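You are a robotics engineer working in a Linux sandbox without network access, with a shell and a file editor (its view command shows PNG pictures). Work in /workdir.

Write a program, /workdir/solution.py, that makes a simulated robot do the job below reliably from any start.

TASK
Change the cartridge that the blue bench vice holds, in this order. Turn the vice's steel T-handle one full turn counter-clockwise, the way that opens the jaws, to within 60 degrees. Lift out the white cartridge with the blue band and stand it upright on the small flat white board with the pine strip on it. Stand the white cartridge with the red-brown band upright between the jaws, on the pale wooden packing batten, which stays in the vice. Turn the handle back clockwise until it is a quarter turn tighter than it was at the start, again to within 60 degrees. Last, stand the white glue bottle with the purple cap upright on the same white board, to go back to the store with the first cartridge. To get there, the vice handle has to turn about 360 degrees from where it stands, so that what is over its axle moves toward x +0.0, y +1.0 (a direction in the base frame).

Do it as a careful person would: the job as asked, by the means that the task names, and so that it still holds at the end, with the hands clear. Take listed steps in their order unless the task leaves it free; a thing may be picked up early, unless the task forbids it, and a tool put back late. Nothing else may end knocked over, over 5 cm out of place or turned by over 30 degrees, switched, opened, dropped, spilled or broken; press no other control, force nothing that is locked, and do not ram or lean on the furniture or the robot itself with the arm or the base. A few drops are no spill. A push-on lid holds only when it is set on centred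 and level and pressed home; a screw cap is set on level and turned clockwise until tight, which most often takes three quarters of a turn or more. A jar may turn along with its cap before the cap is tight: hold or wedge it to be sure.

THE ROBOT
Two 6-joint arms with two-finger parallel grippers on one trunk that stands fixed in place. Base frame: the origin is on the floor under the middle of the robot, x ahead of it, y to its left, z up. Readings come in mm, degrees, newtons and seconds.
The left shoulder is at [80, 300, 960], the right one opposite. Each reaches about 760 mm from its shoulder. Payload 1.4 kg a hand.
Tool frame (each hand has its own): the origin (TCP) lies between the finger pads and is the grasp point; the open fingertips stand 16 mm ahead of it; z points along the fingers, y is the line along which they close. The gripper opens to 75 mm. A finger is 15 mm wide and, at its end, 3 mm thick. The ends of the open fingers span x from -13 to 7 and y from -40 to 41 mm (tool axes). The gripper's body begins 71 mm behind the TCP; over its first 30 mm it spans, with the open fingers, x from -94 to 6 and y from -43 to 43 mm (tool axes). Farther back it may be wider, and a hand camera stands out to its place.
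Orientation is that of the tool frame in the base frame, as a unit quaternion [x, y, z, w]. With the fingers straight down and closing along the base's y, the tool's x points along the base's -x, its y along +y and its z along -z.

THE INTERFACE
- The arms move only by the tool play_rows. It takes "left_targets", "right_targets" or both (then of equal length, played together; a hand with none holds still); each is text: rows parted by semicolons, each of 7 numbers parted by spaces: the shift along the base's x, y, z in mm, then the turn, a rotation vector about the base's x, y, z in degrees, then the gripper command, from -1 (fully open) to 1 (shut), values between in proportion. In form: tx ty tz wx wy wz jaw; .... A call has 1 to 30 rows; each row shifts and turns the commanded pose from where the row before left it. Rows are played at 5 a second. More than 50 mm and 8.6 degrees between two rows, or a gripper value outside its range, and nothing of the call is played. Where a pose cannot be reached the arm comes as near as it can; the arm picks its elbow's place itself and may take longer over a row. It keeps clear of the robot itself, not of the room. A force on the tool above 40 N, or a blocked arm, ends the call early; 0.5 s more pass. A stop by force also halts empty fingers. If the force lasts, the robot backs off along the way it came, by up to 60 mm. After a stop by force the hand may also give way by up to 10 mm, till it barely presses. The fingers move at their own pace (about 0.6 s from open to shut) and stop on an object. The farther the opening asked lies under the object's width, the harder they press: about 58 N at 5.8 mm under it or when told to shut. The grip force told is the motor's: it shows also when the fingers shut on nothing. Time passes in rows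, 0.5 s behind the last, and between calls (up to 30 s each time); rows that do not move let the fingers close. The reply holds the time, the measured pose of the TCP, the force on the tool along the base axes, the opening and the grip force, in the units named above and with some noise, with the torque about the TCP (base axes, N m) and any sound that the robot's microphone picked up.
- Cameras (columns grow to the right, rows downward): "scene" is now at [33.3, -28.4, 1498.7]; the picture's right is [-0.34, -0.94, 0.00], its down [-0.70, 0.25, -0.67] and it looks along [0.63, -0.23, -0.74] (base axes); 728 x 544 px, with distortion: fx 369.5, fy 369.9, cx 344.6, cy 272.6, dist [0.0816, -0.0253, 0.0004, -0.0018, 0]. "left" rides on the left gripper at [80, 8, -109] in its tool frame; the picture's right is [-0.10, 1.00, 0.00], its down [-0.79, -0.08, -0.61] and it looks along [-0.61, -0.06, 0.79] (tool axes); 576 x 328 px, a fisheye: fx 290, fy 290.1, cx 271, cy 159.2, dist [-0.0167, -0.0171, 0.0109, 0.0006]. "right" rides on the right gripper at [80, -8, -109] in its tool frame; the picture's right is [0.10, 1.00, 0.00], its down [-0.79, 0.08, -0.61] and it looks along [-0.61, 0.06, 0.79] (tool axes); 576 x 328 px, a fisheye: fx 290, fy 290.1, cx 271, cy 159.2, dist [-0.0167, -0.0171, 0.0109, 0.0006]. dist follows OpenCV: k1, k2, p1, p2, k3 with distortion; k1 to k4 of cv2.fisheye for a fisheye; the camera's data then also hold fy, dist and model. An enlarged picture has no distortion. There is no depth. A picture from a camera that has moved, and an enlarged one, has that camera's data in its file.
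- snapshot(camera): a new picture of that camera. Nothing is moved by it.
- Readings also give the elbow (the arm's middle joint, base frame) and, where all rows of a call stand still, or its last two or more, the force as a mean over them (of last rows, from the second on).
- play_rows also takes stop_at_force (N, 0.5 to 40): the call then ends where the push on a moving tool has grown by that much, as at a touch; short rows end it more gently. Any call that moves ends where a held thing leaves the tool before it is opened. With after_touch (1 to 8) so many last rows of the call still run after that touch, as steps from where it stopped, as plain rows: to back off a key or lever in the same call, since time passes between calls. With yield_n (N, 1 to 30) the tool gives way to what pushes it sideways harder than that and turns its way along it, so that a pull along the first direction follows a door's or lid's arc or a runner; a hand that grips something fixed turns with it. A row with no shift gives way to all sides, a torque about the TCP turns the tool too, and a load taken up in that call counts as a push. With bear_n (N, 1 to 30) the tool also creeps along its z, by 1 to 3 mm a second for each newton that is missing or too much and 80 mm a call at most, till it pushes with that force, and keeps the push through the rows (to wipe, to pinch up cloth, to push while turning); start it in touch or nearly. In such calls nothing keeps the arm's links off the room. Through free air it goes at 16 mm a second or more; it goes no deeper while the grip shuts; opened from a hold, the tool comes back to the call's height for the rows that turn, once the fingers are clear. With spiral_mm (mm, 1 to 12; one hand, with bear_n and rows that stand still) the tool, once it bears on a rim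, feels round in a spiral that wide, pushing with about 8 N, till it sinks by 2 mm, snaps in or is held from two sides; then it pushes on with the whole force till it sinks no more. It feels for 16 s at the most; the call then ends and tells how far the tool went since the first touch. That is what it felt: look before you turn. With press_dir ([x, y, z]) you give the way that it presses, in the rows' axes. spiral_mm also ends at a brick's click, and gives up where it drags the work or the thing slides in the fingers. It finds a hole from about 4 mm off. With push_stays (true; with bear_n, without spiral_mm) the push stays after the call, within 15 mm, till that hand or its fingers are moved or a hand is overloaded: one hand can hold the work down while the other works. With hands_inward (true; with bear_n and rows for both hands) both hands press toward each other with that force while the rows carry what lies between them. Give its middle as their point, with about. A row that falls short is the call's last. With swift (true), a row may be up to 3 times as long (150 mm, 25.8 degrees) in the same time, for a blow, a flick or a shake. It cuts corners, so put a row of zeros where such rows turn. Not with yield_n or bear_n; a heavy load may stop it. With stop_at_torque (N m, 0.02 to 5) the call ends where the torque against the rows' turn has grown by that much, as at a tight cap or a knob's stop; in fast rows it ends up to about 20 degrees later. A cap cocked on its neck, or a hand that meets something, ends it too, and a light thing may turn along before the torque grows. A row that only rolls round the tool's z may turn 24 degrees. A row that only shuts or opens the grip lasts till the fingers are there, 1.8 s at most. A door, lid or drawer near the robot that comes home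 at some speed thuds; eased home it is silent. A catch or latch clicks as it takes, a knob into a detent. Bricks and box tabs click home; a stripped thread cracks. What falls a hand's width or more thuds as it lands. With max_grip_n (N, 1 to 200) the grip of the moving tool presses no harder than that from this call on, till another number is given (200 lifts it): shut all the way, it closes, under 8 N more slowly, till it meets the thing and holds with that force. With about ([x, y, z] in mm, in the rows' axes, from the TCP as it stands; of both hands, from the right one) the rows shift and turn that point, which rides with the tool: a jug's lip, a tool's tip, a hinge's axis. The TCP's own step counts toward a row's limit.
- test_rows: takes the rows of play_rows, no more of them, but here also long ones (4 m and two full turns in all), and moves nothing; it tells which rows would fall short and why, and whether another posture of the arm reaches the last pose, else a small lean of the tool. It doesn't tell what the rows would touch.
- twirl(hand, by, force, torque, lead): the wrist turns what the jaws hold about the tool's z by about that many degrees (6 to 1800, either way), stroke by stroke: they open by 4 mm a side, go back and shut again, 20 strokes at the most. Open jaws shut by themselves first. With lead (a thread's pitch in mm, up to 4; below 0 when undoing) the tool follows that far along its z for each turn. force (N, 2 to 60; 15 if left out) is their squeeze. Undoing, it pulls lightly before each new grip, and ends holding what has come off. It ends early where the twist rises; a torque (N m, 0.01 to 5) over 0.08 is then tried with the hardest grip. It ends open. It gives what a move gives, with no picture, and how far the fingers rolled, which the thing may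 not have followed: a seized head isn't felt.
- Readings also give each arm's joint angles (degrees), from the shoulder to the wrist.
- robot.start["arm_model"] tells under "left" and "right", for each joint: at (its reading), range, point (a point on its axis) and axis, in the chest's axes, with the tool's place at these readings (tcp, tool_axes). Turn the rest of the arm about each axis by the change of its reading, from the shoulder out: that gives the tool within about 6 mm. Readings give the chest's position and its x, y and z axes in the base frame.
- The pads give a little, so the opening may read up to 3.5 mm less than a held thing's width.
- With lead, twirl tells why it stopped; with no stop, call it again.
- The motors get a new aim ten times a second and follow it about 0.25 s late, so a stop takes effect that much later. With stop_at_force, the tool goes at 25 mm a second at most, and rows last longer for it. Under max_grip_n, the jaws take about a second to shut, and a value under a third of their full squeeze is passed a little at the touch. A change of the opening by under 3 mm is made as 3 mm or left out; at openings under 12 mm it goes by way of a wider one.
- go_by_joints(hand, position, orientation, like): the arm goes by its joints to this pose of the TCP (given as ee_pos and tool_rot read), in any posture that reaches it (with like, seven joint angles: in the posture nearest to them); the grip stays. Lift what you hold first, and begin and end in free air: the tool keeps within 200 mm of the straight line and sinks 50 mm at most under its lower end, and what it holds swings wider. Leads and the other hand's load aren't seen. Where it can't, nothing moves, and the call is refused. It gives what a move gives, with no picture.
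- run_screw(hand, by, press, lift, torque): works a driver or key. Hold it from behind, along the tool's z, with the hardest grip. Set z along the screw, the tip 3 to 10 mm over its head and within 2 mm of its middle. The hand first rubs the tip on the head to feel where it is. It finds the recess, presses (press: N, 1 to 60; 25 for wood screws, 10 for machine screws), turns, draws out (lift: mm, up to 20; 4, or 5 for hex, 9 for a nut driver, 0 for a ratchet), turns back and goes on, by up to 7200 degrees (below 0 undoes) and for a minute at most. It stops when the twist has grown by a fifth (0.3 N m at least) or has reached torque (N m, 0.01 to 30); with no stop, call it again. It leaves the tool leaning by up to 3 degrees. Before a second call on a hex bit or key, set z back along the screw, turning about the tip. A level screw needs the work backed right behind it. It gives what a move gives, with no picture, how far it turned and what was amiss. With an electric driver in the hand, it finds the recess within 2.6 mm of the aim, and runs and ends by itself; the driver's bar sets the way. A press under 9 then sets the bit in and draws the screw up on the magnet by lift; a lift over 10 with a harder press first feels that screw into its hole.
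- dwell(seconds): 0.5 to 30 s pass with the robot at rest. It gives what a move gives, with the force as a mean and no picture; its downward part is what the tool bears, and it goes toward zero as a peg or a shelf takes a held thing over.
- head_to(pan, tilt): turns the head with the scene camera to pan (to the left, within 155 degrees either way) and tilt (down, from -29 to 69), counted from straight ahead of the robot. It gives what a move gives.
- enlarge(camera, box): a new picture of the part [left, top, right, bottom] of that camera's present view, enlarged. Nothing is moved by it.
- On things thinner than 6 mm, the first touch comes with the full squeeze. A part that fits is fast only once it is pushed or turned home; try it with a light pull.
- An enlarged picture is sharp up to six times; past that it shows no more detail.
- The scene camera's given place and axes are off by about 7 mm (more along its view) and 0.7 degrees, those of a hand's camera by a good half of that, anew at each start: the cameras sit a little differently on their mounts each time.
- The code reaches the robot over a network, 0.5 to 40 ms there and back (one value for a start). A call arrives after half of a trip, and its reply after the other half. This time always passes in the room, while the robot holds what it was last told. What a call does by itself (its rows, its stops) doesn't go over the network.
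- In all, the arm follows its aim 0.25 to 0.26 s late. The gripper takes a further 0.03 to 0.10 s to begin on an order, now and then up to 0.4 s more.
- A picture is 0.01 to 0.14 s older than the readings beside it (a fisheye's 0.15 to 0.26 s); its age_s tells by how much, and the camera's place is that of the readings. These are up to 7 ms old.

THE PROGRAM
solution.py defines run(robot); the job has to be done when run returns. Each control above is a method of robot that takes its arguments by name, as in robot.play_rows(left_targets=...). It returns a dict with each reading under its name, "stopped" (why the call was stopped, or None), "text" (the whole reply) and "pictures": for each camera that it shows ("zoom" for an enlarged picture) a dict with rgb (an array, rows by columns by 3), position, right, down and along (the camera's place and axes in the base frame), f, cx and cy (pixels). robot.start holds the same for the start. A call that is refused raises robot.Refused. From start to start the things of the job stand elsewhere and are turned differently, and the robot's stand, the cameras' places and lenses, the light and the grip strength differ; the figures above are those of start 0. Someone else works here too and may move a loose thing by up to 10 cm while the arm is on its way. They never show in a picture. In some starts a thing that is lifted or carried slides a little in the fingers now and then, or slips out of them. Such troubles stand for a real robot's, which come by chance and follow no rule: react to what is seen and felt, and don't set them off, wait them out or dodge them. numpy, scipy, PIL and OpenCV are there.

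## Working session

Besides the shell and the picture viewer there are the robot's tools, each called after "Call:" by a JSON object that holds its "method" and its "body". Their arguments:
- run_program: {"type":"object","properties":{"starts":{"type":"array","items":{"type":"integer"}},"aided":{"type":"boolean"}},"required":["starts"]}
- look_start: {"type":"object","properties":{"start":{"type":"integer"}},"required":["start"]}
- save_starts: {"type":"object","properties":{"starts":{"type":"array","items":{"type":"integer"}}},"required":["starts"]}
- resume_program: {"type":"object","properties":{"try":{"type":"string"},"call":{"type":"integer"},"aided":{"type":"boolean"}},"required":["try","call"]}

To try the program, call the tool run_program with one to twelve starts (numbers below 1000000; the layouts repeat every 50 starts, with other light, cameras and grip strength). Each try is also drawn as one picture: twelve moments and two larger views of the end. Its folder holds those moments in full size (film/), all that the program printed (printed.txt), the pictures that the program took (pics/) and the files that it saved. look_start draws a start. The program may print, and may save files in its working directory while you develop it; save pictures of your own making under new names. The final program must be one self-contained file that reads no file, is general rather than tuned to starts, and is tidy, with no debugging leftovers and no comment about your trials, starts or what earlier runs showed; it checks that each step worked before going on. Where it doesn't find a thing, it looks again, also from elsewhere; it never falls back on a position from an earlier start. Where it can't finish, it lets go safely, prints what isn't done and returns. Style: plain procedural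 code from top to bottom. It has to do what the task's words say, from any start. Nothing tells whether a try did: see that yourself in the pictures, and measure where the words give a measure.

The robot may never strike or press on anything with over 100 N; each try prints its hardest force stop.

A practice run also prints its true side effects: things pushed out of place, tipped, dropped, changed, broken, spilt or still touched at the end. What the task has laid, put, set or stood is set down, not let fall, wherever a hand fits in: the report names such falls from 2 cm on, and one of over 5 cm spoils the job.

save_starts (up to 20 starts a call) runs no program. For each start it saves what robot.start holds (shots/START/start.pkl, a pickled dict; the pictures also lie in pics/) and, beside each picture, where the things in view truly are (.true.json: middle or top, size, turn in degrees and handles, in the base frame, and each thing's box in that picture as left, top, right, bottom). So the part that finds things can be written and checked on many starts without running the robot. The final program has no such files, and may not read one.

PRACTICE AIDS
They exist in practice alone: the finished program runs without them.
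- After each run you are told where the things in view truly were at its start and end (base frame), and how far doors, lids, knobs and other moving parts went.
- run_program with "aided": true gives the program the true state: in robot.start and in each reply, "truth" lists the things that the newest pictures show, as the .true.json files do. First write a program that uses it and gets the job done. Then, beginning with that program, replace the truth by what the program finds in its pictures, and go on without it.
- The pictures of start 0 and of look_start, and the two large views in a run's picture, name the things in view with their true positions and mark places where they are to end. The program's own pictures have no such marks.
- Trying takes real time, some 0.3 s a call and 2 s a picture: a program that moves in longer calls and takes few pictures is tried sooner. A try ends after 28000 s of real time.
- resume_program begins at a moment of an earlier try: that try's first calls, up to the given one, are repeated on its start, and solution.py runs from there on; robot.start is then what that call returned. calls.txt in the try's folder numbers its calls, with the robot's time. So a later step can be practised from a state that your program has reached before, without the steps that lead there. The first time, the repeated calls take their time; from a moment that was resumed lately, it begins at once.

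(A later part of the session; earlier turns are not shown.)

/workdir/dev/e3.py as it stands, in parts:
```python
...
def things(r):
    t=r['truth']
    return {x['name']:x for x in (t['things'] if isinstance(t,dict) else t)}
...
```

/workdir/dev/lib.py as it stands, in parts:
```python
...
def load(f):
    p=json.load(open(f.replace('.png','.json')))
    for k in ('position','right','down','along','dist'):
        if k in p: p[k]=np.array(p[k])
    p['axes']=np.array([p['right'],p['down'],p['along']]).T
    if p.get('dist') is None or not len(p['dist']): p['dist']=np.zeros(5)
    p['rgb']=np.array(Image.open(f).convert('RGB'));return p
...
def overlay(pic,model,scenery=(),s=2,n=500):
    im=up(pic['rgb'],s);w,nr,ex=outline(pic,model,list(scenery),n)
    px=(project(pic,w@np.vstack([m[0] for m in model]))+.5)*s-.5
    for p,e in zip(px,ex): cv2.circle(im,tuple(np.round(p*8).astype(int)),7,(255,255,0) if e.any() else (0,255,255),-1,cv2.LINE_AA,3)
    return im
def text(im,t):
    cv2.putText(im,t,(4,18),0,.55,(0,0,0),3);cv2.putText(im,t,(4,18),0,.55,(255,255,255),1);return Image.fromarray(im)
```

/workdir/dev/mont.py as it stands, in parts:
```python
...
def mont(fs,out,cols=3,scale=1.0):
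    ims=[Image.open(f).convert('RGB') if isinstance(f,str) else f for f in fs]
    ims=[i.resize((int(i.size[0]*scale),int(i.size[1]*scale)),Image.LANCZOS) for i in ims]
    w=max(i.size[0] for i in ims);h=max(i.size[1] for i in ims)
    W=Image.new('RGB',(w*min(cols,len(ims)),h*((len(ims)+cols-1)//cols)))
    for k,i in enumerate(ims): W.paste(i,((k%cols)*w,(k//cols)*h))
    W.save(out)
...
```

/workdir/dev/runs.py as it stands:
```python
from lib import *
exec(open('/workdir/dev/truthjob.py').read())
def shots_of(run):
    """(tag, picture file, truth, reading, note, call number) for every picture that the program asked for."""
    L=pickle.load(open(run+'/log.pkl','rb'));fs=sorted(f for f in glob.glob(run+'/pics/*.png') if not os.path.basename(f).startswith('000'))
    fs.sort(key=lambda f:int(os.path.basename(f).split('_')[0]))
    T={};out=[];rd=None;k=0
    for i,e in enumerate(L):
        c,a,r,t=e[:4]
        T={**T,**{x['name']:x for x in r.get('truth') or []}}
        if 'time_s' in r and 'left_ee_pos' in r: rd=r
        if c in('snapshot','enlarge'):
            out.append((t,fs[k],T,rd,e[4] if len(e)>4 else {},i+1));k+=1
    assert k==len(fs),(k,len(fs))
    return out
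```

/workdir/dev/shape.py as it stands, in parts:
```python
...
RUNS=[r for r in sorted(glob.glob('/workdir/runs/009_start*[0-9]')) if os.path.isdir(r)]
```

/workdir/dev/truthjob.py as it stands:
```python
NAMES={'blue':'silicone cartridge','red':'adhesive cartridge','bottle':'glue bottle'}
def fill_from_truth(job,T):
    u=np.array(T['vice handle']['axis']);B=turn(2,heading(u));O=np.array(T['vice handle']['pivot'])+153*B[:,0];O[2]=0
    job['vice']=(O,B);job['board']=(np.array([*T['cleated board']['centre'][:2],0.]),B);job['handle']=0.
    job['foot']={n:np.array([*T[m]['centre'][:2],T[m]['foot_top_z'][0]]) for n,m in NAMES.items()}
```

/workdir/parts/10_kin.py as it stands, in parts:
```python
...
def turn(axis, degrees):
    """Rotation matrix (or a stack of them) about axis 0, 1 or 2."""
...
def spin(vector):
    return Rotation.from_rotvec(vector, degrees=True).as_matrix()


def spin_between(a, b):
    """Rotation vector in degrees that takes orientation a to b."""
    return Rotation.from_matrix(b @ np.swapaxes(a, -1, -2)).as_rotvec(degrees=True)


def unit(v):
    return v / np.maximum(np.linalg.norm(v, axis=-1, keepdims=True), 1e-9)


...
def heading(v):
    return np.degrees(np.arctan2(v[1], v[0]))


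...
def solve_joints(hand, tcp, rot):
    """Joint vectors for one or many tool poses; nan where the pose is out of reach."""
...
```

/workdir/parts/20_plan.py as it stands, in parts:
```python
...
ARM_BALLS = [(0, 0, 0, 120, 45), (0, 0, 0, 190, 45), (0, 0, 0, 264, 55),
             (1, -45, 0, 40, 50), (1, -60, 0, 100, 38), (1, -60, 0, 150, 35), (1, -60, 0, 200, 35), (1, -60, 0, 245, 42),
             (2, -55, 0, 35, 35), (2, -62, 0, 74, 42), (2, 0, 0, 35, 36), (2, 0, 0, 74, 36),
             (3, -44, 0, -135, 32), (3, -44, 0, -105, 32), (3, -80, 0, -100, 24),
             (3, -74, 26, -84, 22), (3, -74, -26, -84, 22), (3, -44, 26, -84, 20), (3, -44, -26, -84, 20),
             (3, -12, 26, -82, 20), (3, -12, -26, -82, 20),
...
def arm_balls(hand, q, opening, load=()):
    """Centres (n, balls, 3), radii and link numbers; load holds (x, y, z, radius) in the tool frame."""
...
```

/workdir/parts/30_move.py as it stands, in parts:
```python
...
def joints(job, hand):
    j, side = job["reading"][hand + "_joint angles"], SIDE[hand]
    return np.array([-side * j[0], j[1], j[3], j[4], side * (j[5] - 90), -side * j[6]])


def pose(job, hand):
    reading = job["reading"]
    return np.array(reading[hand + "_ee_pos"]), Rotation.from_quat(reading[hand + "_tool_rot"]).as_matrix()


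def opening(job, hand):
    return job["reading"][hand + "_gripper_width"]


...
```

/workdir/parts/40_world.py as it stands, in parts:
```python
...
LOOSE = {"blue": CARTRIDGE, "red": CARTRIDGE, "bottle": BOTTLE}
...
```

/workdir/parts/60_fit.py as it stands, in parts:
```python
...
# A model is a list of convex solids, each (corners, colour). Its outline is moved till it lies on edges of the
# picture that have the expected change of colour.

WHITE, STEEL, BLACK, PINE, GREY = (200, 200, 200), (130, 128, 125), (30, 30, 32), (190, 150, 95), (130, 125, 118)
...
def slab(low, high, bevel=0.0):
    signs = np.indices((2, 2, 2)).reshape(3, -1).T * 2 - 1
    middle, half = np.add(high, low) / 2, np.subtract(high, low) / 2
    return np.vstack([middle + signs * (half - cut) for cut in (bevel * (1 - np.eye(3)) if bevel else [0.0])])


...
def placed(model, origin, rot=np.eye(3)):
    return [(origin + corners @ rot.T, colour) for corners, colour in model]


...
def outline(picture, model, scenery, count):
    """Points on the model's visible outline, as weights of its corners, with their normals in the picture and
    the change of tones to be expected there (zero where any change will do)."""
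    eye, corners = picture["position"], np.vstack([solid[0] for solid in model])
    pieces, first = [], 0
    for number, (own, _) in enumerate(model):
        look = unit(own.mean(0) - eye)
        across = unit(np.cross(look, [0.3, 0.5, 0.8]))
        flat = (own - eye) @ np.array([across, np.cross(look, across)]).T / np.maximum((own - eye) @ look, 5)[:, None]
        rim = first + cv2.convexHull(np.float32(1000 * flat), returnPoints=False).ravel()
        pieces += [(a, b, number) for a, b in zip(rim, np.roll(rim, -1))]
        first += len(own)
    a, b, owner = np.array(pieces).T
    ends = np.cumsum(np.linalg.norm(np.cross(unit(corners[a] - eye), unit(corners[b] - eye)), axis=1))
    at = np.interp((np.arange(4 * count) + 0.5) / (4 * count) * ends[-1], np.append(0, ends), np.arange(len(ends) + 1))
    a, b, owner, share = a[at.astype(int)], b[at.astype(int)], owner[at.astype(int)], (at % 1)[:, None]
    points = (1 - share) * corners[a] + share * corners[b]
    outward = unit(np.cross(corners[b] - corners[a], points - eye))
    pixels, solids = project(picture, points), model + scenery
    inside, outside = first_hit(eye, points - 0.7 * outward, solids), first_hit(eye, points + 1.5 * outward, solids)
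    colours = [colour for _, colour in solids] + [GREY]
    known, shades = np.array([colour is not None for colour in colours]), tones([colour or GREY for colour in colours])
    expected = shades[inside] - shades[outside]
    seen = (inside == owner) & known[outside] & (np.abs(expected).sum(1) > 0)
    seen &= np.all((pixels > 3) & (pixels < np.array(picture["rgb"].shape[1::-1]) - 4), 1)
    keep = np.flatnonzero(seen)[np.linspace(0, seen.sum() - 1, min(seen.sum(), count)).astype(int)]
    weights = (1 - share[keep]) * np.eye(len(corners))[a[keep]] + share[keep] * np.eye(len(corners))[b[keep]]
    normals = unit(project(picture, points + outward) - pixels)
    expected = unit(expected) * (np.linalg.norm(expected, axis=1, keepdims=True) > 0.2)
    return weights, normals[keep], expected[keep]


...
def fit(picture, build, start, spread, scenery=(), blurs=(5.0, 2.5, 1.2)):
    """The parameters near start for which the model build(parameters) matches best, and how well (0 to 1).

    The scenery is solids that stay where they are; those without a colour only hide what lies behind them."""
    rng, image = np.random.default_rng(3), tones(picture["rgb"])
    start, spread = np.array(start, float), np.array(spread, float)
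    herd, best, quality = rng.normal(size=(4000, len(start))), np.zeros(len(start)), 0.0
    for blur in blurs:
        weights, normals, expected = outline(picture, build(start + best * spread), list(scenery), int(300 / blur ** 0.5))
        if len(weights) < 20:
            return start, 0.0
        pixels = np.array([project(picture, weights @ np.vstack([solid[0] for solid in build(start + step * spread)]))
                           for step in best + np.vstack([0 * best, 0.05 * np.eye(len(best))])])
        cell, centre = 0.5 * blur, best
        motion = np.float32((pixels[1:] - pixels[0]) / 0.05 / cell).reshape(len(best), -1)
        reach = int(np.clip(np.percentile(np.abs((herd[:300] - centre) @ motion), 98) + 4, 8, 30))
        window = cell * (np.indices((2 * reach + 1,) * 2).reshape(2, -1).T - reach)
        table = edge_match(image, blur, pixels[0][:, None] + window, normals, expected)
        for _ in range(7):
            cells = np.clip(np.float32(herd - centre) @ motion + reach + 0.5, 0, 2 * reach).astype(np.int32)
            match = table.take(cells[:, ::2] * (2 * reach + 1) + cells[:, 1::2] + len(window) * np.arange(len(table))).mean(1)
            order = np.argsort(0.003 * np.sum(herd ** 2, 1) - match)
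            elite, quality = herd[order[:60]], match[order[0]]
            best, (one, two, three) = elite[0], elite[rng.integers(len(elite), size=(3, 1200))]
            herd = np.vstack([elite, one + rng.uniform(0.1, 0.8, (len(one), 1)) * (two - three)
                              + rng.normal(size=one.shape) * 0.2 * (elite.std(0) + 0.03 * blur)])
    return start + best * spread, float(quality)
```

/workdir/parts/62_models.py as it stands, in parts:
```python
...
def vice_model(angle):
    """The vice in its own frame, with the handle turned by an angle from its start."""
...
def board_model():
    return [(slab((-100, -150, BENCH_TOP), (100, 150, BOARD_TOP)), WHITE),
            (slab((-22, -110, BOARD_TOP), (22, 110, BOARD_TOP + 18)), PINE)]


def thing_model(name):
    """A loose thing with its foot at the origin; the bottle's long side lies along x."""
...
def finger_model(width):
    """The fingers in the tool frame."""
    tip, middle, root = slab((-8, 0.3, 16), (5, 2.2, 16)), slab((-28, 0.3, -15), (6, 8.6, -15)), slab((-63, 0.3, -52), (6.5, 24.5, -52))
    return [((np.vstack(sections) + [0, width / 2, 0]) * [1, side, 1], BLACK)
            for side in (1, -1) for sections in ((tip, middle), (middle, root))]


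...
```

```bash
cd /workdir && python3 - <<'E'
s=open('parts/60_fit.py').read()
s=s.replace('''    for number, (own, _) in enumerate(model):
        look = unit(own.mean(0) - eye)
        across = unit(np.cross(look, [0.3, 0.5, 0.8]))
        flat = (own - eye) @ np.array([across, np.cross(look, across)]).T / np.maximum((own - eye) @ look, 5)[:, None]
        rim = first + cv2.convexHull(np.float32(1000 * flat), returnPoints=False).ravel()
        pieces += [(a, b, number) for a, b in zip(rim, np.roll(rim, -1))]
        first += len(own)
''','''    for number, (own, colour) in enumerate(model):
        look = unit(own.mean(0) - eye)
        across = unit(np.cross(look, [0.3, 0.5, 0.8]))
        flat = (own - eye) @ np.array([across, np.cross(look, across)]).T / np.maximum((own - eye) @ look, 5)[:, None]
        rim = first + cv2.convexHull(np.float32(1000 * flat), returnPoints=False).ravel()
        pieces += [(a, b, number) for a, b in zip(rim, np.roll(rim, -1)) if colour]
        first += len(own)
''')
s=s.replace('''    weights = (1 - share[keep]) * np.eye(len(corners))[a[keep]] + share[keep] * np.eye(len(corners))[b[keep]]
''','''    index = np.arange(len(corners))
    weights = (1 - share[keep]) * (index == a[keep, None]) + share[keep] * (index == b[keep, None])
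''')
s=s.replace('''    The scenery is solids that stay where they are; those without a colour only hide what lies behind them."""''','''    The scenery is solids that stay where they are."""''')
s=s.replace('''# picture that have the expected change of colour.''','''# picture that have the expected change of colour. A solid whose colour is None only hides what lies behind it.''')
open('parts/60_fit.py','w').write(s)
s=open('parts/62_models.py').read()
s+='''

def arm_model(hand, q):
    """The arm up to the gripper's body, as solids that hide things."""
    centres, radii, links = arm_balls(hand, q, 0.0)
    groups = [links == 0, links == 1, links == 2]
    groups += [np.isin(np.arange(len(links)), [k for k, ball in enumerate(ARM_BALLS) if ball[0] == 3 and side * ball[1] > 0])
               for side in (1, -1)]
    ball = slab((-1, -1, -1), (1, 1, 1), 0.6)
    return [((centres[0, group, None] + radii[group, None, None] * ball).reshape(-1, 3), None) for group in groups]
'''
open('parts/62_models.py','w').write(s)
E
cat > dev/v14.py <<'E'
from shape import *
import sys
ERR=pickle.load(open('dev/sight.pkl','rb'))
def foot_of(t): return np.array([*t['centre'][:2],t['foot_top_z'][0]])
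ims=[]
for r in RUNS[int(sys.argv[1])::2]:
    S=shots_of(r);job={};fill_from_truth(job,S[1][2]);O,B=job['vice']
    for s in S:
        if not s[0].endswith('hover'): continue
        T=s[2];n=s[0].split()[0];pic=load(s[1]);pic['position']=pic['position']-pic['axes']@ERR[r]
        job=dict(reading=s[3]);hand=s[4]['hand'];hold=s[4]['hold'];tcp,rot=pose(job,hand);t=T[NAMES[n]]
        if opening(job,hand)>35 and n=='bottle': continue
        upright=rot@hold[1].T;upright=upright@turn(2,t['yaw']-heading(upright[:,0]))
        held=placed(thing_model(n),rot@hold[0],upright)+placed([(c,None) for c,_ in finger_model(opening(job,hand))],np.zeros(3),rot)+placed(arm_model(hand,joints(job,hand))[3:],-tcp)
        sc=arm_model(hand,joints(job,hand))[:3]+placed(vice_model(360),O,B)+placed(board_model(),np.array([*T['cleated board']['centre'][:2],0]),B)+placed([(slab((40,-350,800),(600,600,825)),PINE)],O,B)
        for m in NAMES:
            if m!=n: sc+=placed(thing_model(m),foot_of(T[NAMES[m]]))
        build=lambda p:placed(held,tcp+p[:3],spin(p[3:6]))
        p,q=fit(pic,build,np.zeros(6),[10,10,10,2.5,2.5,.1],sc,(8,4,2,1.2))
        axis=spin(p[3:])@upright[:,2];foot=tcp+p[:3]+spin(p[3:])@rot@hold[0];c=foot+axis*LOOSE[n]['height']/2
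        print(r[-7:],n,hand[0],'p',p,'err',c-t['centre'],'cam',(c-t['centre'])@pic['axes'],'tilt %.1f'%np.degrees(np.arccos(axis[2])),t['tilt'],'q %.2f'%q)
        if n=='red' or len(ims)%2: ims.append(text(overlay(pic,build(p),sc,s=.8,n=250),'%s %.2f'%(r[-7:],q)))
mont(ims[:9],f'v/h{sys.argv[1]}.png',3)
E
export OPENBLAS_NUM_THREADS=1; (python3 dev/v14.py 0 > /tmp/c.txt &  python3 dev/v14.py 1 > /tmp/b.txt; wait); cat /tmp/c.txt /tmp/b.txt | sort -k2,2
```

```text
_start1 blue r p [-7.7  3.6  3.   2.1 -1.   0. ] err [-2.   2.   2.8] cam [-0.7 -0.2 -4. ] tilt 2.4 4 q 0.66
_start2 blue r p [-16.5 -14.9 -11.    0.8  -4.2  -0.1] err [-12.6  -5.7   1.2] cam [  1.5   8.6 -10.8] tilt 4.3 0 q 0.21
_start6 blue r p [-4.4  0.5  0.4 -0.5  1.5 -0. ] err [-5.2  1.3  3.9] cam [-0.6  0.7 -6.5] tilt 1.8 1 q 0.59
_start7 blue r p [-2.6 -3.4  1.9  1.3 -0.  -0. ] err [1.2 0.3 1.6] cam [-1.1 -1.6 -0.6] tilt 1.1 1 q 0.72
_start9 blue r p [-9.6  2.  -1.9 -0.4 -0.4  0. ] err [-7.8  1.1 -1.5] cam [ 3.3  6.  -4.3] tilt 0.7 1 q 0.53
start11 blue l p [-2.4 -0.6 -0.4 -1.   2.9 -0. ] err [-6.3 -0.3 -0.1] cam [-0.5  4.3 -4.6] tilt 3.3 1 q 0.43
start13 blue l p [0. 0. 0. 0. 0. 0.] err [-2.  -4.2  0.8] cam [ 3.6  1.3 -2.8] tilt 0.2 0 q 0.00
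start15 blue l p [ -9.1   4.1 -15.9  -3.   -1.1   0. ] err [-12.3  -0.1 -18.4] cam [-0.3 21.9  3.3] tilt 5.7 8 q 0.49
start20 blue r p [-7.2 -0.9  4.4  1.  -1.3  0. ] err [-5.1  0.6  8.3] cam [ 2.2 -2.5 -9.2] tilt 1.6 1 q 0.68
start23 blue r p [ -6.2  -1.6 -10.2  -1.3  -2.2   0. ] err [-6.8  1.2 -6.3] cam [-1.2  9.2 -0.8] tilt 4.5 7 q 0.61
start26 blue r p [ 0.9 -5.1 -3.7 -0.2  2.4 -0. ] err [-0.3 -1.5 -1.8] cam [1.4 1.  1.6] tilt 2.7 2 q 0.53
start28 blue r p [-0.3  1.1  3.7  2.2  2.6  0. ] err [-1.2  1.5  3.6] cam [-0.7 -1.4 -3.8] tilt 3.7 1 q 0.64
_start1 bottle l p [-2.2 16.6 -6.8  1.6  2.7 -0. ] err [-14.6   6.   -1.9] cam [ 0.1 12.6 -9.6] tilt 3.8 5 q 0.35
_start2 bottle l p [0. 0. 0. 0. 0. 0.] err [-2.6  3.   9.2] cam [-3.3 -5.6 -7.7] tilt 0.4 2 q 0.00
_start6 bottle l p [ 2.4  0.8 -1.9 -0.3  0.7 -0. ] err [ 1.1  0.6 -0.4] cam [-0.5 -0.5  1.1] tilt 1.2 1 q 0.59
_start7 bottle r p [0. 0. 0. 0. 0. 0.] err [-0.8  1.8  6.4] cam [-0.9 -3.4 -5.7] tilt 0.0 3 q 0.00
_start9 bottle l p [-12.2  -4.6 -11.1   1.3  -3.9  -0. ] err [-8.1  2.4 -8.1] cam [ 1.  11.6 -0.2] tilt 4.2 2 q 0.55
start11 bottle l p [  0.3   0.4 -17.1   1.4  -3.4   0. ] err [  4.2   0.4 -13.1] cam [ 0.7  6.3 12.3] tilt 4.1 1 q 0.64
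start13 bottle l p [ 31.2   5.2 -35.1   2.4  -3.3   0. ] err [ 33.3   5.4 -34.1] cam [ 7.7  3.2 47.3] tilt 4.4 1 q 0.61
start15 bottle l p [ -2.5   3.4 -15.1  -2.   -1.7   0. ] err [ -0.1  -0.8 -13.3] cam [ 0.7 10.   8.9] tilt 2.6 4 q 0.59
start20 bottle r p [-4.7  0.6 -8.2  3.4 -1.7  0. ] err [-3.8 -0.3  5.4] cam [ 2.9 -2.4 -5.5] tilt 3.7 2 q 0.62
start23 bottle l p [ 11.1  -3.8 -28.5   2.1  -4.9   0.1] err [ 14.5   3.  -24.4] cam [-1.1  7.7 27.5] tilt 5.1 2 q 0.52
start26 bottle r p [0. 0. 0. 0. 0. 0.] err [2.1 5.5 0.1] cam [-5.9  0.1 -0.3] tilt 0.1 3 q 0.00
_start1 red r p [ 3.5  3.2  1.9  3.1 -3.6 -0. ] err [-0.6  0.9 -4.5] cam [-0.3  3.7  2.8] tilt 4.6 4 q 0.64
_start2 red r p [ 1.5 -3.2 11.3 -0.5  2.1 -0. ] err [-5.8 -2.2 10.4] cam [  2.4  -3.1 -11.5] tilt 2.0 1 q 0.64
_start6 red l p [-3.2 -2.9 -3.5  1.5 -0.3 -0. ] err [-1.2 -0.   2.4] cam [ 0.2 -0.6 -2.5] tilt 1.7 2 q 0.74
_start7 red r p [-4.8  1.3 -1.1  0.7 -1.   0. ] err [-3.8  6.3  4.8] cam [ 0.7  0.8 -8.7] tilt 1.0 2 q 0.67
_start9 red r p [-1.4  1.1 -1.3  0.4 -0.1  0. ] err [-5.5  0.2  2. ] cam [ 3.8  1.7 -4.2] tilt 0.5 1 q 0.65
start11 red r p [ 1.4 -2.8  2.   0.1 -1.   0. ] err [ 1.8 -1.6 -3. ] cam [1.8 0.7 3.3] tilt 1.2 2 q 0.70
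start13 red l p [-2.8 -0.9 -3.9  2.4 -1.9 -0. ] err [-2.7 -4.2 -1.2] cam [ 4.   3.1 -1.3] tilt 2.9 1 q 0.48
start15 red r p [-2.3  0.8  4.1 -1.1  0.4  0. ] err [-0.6  0.3  1.1] cam [-0.2 -0.4 -1.2] tilt 1.2 1 q 0.67
start20 red r p [ 1.5  2.7 -0.7  3.5 -1.6  0. ] err [-2.4  0.7  2.9] cam [ 1.8 -1.1 -3.2] tilt 3.9 3 q 0.68
start23 red l p [-6.6 -0.6  3.   0.4  1.8 -0. ] err [-4.2  1.9  6. ] cam [-1.8 -1.1 -7.3] tilt 2.0 0 q 0.66
start26 red r p [-4.4  0.9  1.7 -0.6  1.3  0. ] err [-3.5  2.2  4. ] cam [ 0.7  0.2 -5.7] tilt 1.4 1 q 0.63
start28 red r p [ 7.4 -2.3  3.   1.3  1.9 -0. ] err [ 3.4 -1.4  2.8] cam [-1.4 -4.4  0.2] tilt 2.4 1 q 0.52
```

View /workdir/v/h0.png

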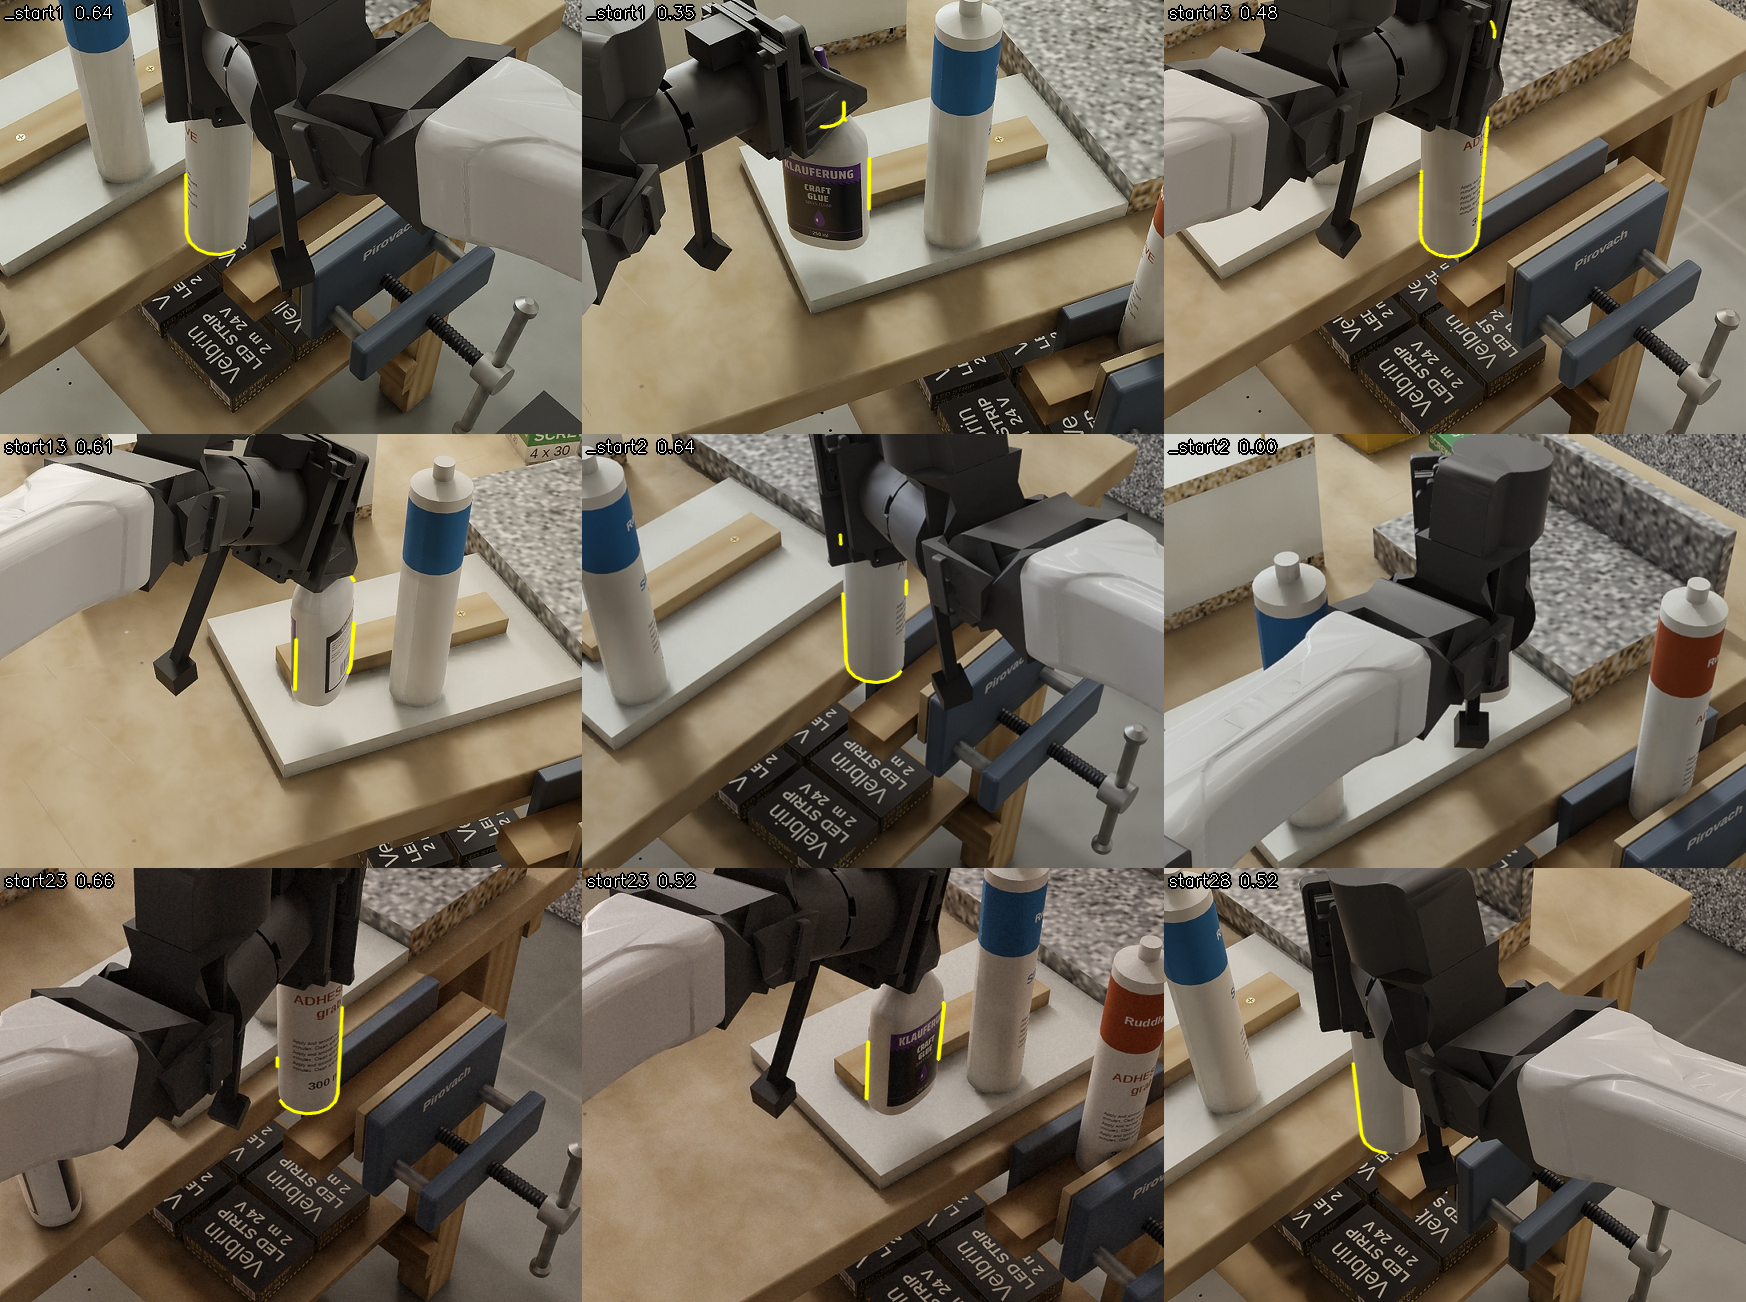

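```bash
cd /workdir && cat > dev/v15.py <<'E'
from shape import *
rows=[]
for r in RUNS:
    L=pickle.load(open(r+'/log.pkl','rb'));cmd={};prev=None
    for i,(c,a,rep,*_) in enumerate(L):
        if c!='play_rows': continue
        hand='left' if 'left_targets' in a else 'right';job=dict(reading=rep);tcp,rot=pose(job,hand)
        R=np.array([[float(x) for x in row.split()] for row in a[hand+'_targets'].split(';')])
        if hand not in cmd: cmd[hand]=(tcp,rot);prev=rep;continue
        T,Q=cmd[hand];T0=T
        for w in R: T=T+w[:3];Q=spin(w[3:6])@Q
        p0=pose(dict(reading=prev),hand)[0]
        lag=np.linalg.norm(T-tcp);ang=np.linalg.norm(spin_between(rot,Q));q=joints(job,hand);dq=solve_joints(hand,T,Q)-q
        if rep['stopped']:
            print(r[-7:],i+1,rep['stopped'][:22],'lag before',(T0-p0).round(),'asked',(T-T0).round(),len(R),'moved',(tcp-p0).round(),'q',q.round(),'w',opening(job,hand),'t',round(rep['time_s']-prev['time_s'],1))
            cmd[hand]=(tcp,rot)
        else: cmd[hand]=(T,Q);rows.append((lag,ang,np.abs(dq).max(),opening(job,hand)))
        prev=rep
rows=np.array(rows);print(len(rows));k=(rows[:,3]>40)&(rows[:,3]<49)
print(np.nanpercentile(rows[k],[50,90,97,100],axis=0));k=(rows[:,3]<24)&(rows[:,3]>14);print(np.nanpercentile(rows[k],[50,90,97,100],axis=0))
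E
python3 dev/v15.py | cut -c1-220
```

```text
_start1 40 stopped in row 6 (righ lag before [-11.  42.  29.] asked [-3. 32. 24.] 6 moved [-4. 38. 32.] q [-62.  37. 101.  71.  16.  24.] w 0.0 t 2.2
_start1 73 stopped in row 9 (righ lag before [-27.  90.  39.] asked [ 18. -92. -49.] 10 moved [-7.  0. -8.] q [-65.  30. 112.  60.  24.  15.] w 0.0 t 2.0
_start1 167 stopped in row 4 (righ lag before [ 12. -89. -44.] asked [ -1. -11. -10.] 4 moved [ 12. -96. -50.] q [-70.  38. 102.  44.  18.  13.] w 0.0 t 1.0
_start1 181 stopped in row 5 (righ lag before [ -5. -26. -21.] asked [ -4.   8. -33.] 5 moved [ -3. -19. -49.] q [-69.  50.  97.  54.  21.  12.] w 0.0 t 2.1
_start1 254 stopped in row 3 (left lag before [-5.  5. 52.] asked [-0. -0.  3.] 3 moved [ -2.   0. -17.] q [-40.  62.  38. -10. -30.  -4.] w 27.4 t 1.7
start13 46 stopped in row 5 (righ lag before [-111.   68.  -30.] asked [-23.   9.  -5.] 5 moved [ 4. -5.  1.] q [ 15.  42.  79.  32. -15.  53.] w 18.9 t 2.1
start13 58 stopped in row 7 (left lag before [-36.  45. -80.] asked [-34.  33. -37.] 7 moved [-22.  21. -14.] q [-44.  53.  82. -15.  -2.   1.] w 17.3 t 2.5
start13 232 stopped in row 4 (righ lag before [ 83. -85.  36.] asked [  8. -12.   3.] 4 moved [-3.  5.  0.] q [14. 44. 74. 44. -2. 65.] w 19.0 t 1.8
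start13 247 stopped in row 4 (righ lag before [ 81. -95.  26.] asked [  6. -13.   1.] 4 moved [-3.  6.  1.] q [13. 46. 71. 46. -2. 63.] w 19.6 t 1.9
start15 45 stopped in row 4 (righ lag before [-115.   74.  -29.] asked [-21.   8.  -4.] 4 moved [ 4. -4.  2.] q [  6.  40.  84.  29. -11.  44.] w 19.1 t 1.8
start15 97 stopped in row 10 (lef lag before [-0.  0. 13.] asked [ 2. -1. 62.] 10 moved [-0.  1. -1.] q [-31.  62.  53. -24. -10.  -0.] w 44.6 t 3.0
start15 98 stopped in row 6 (left lag before [0. 0. 0.] asked [-2.  3. 74.] 6 moved [-4.  7. -2.] q [-30.  61.  47.  -9.  -9.   1.] w 44.6 t 2.3
start15 104 stopped in row 3 (left lag before [-5.  7. 31.] asked [ 1.  1. -3.] 3 moved [ -2.   1. -31.] q [-24.  58.  40.  -3.  -0.  -1.] w 44.6 t 1.7
start15 105 stopped in row 4 (left lag before [0. 0. 0.] asked [-1.  1. 23.] 4 moved [ -1.   1. -20.] q [-24.  58.  42.  -3.  -0.  -0.] w 44.6 t 1.8
start15 107 stopped in row 4 (left lag before [-4.  2. 37.] asked [-3.  1. 37.] 4 moved [-3.  0.  3.] q [-24.  58.  41.  -2.  -0.  -0.] w 44.2 t 1.8
start15 112 stopped in row 4 (left lag before [-5.  2. 40.] asked [-3.  1. 31.] 4 moved [-2.  0. 12.] q [-23.  58.  41.  -4.  -0.  -0.] w 44.2 t 1.9
start15 114 stopped in row 4 (left lag before [-3.  0. 24.] asked [-2.  1. 23.] 4 moved [ -4.   0. -17.] q [-23.  58.  42.  -3.  -0.  -0.] w 44.2 t 1.9
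start15 115 stopped in row 4 (left lag before [0. 0. 0.] asked [-1.  1. 38.] 4 moved [ 1.  0. -4.] q [-23.  58.  42.  -3.  -0.  -0.] w 44.2 t 1.8
start15 211 stopped in row 5 (righ lag before [ 92. -71.  73.] asked [ 17. -22.  13.] 5 moved [ 1. -0.  5.] q [ 8. 39. 87. 36.  1. 56.] w 18.8 t 2.1
start15 241 stopped in row 4 (righ lag before [ 76. -71.  38.] asked [  8. -11.   5.] 4 moved [-4.  5. -0.] q [ 6. 41. 80. 42. -1. 56.] w 19.1 t 1.9
start15 256 stopped in row 4 (righ lag before [ 81. -82.  40.] asked [  7. -11.   6.] 4 moved [-4.  6.  0.] q [ 6. 42. 78. 43. -1. 55.] w 19.5 t 1.9
start15 272 stopped in row 4 (righ lag before [ 80. -84.  33.] asked [  7. -12.   5.] 4 moved [-4.  6.  0.] q [ 6. 43. 77. 44. -1. 54.] w 19.5 t 1.8
_start2 51 stopped in row 4 (righ lag before [-116.   74.  -26.] asked [-22.   8.  -5.] 4 moved [ 3. -5.  2.] q [  6.  40.  83.  29. -11.  44.] w 18.4 t 1.8
_start2 200 stopped in row 5 (righ lag before [ 80. -76.  41.] asked [ 15. -23.   4.] 5 moved [-1.  3.  1.] q [ 6. 42. 81. 42.  2. 58.] w 17.9 t 2.1
_start2 214 stopped in row 4 (righ lag before [ 79. -67.  48.] asked [  8. -10.   7.] 4 moved [-3.  6. -0.] q [ 7. 41. 82. 40. -1. 57.] w 17.9 t 1.8
_start2 228 stopped in row 4 (righ lag before [ 77. -69.  43.] asked [  8. -11.   5.] 4 moved [-3.  6. -0.] q [ 6. 42. 79. 42. -1. 56.] w 18.2 t 1.9
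_start2 245 stopped in row 4 (righ lag before [ 81. -83.  40.] asked [  7. -12.   5.] 4 moved [-4.  7. -0.] q [ 6. 42. 78. 43. -1. 55.] w 18.8 t 1.8
_start2 261 stopped in row 4 (righ lag before [ 87. -95.  38.] asked [  7. -12.   5.] 4 moved [-4.  8.  1.] q [ 6. 43. 76. 44. -1. 54.] w 19.0 t 1.8
start20 114 stopped in row 13 (rig lag before [-93. 391.  59.] asked [  48. -166.  -37.] 16 moved [  0.  32. -23.] q [-63.   6. 139.  40.   4.  25.] w 17.3 t 3.0
start20 132 stopped in row 4 (righ lag before [  2. 125.  72.] asked [-2. 16.  9.] 4 moved [ 0. -8. -2.] q [-76.  23. 115.  45.  12.   3.] w 17.5 t 1.2
start20 226 stopped in row 4 (righ lag before [  15. -114.  -68.] asked [ -3.   6. -21.] 4 moved [-1.  6.  6.] q [-77.  50.  85.  83.  13.   8.] w 17.6 t 1.5
start23 47 stopped in row 5 (righ lag before [-98.  67. -19.] asked [-27.  13.  -6.] 5 moved [-3. -0.  4.] q [  6.  41.  82.  30. -10.  44.] w 17.8 t 2.1
start23 97 stopped in row 3 (righ lag before [  5. -11.  44.] asked [-2. -2. 10.] 3 moved [  0.   0. -27.] q [25. 64. 30.  0. -0.  0.] w 44.2 t 1.6
start23 99 stopped in row 4 (righ lag before [-4. -1. 31.] asked [-4. -1. 31.] 4 moved [-2.  0. -3.] q [25. 63. 33. -1. -0.  0.] w 44.2 t 1.8
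start23 105 stopped in row 3 (righ lag before [-1. -1. 34.] asked [2. 1. 0.] 3 moved [ -1.  -1. -24.] q [25. 61. 33.  1. -0.  0.] w 44.2 t 1.6
start23 181 stopped in row 5 (righ lag before [ 69. -70.   2.] asked [ 14. -23.   2.] 5 moved [0. 4. 1.] q [ 6. 42. 78. 44.  1. 56.] w 17.8 t 2.0
start23 213 stopped in row 4 (righ lag before [ 79. -81.  31.] asked [ 10. -20.   0.] 4 moved [-2.  6.  1.] q [ 5. 44. 76. 46.  2. 56.] w 18.0 t 1.8
start23 227 stopped in row 4 (righ lag before [ 76. -70.  39.] asked [  8. -11.   5.] 4 moved [-3.  7. -0.] q [ 6. 42. 79. 42. -1. 57.] w 18.2 t 1.8
start23 242 stopped in row 4 (righ lag before [ 82. -83.  37.] asked [  7. -12.   5.] 4 moved [-3.  8. -0.] q [ 6. 43. 77. 43. -2. 55.] w 18.7 t 1.8
start28 79 stopped in row 5 (righ lag before [-15. 142. 122.] asked [-5. 24. 11.] 5 moved [-1. -6. -0.] q [-66.  24. 112.  44.  15.  14.] w 18.2 t 2.0
_start9 49 stopped in row 1 (righ lag before [11.  8.  3.] asked [0. 0. 0.] 3 moved [-4. -6. -9.] q [-60.  37. 120.  50.  15.  26.] w 50.3 t 0.9
_start9 62 stopped in row 4 (righ lag before [-12. 137.  39.] asked [-7. 22.  3.] 4 moved [ 2. -3.  4.] q [-62.   9. 128.  31.   5.  18.] w 18.4 t 1.8
2411
[[35.4  6.5  4.2 46. ]
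 [52.7  9.9 10.3 47. ]
 [59.4 11.3 12.  47.3]
 [67.7 13.1 14.3 47.3]]
[[ 41.9   8.1   5.7  17.9]
 [112.2  23.2  17.2  19.1]
 [180.2  38.   28.9  20.5]
 [405.8  81.4 222.4  21.8]]
```

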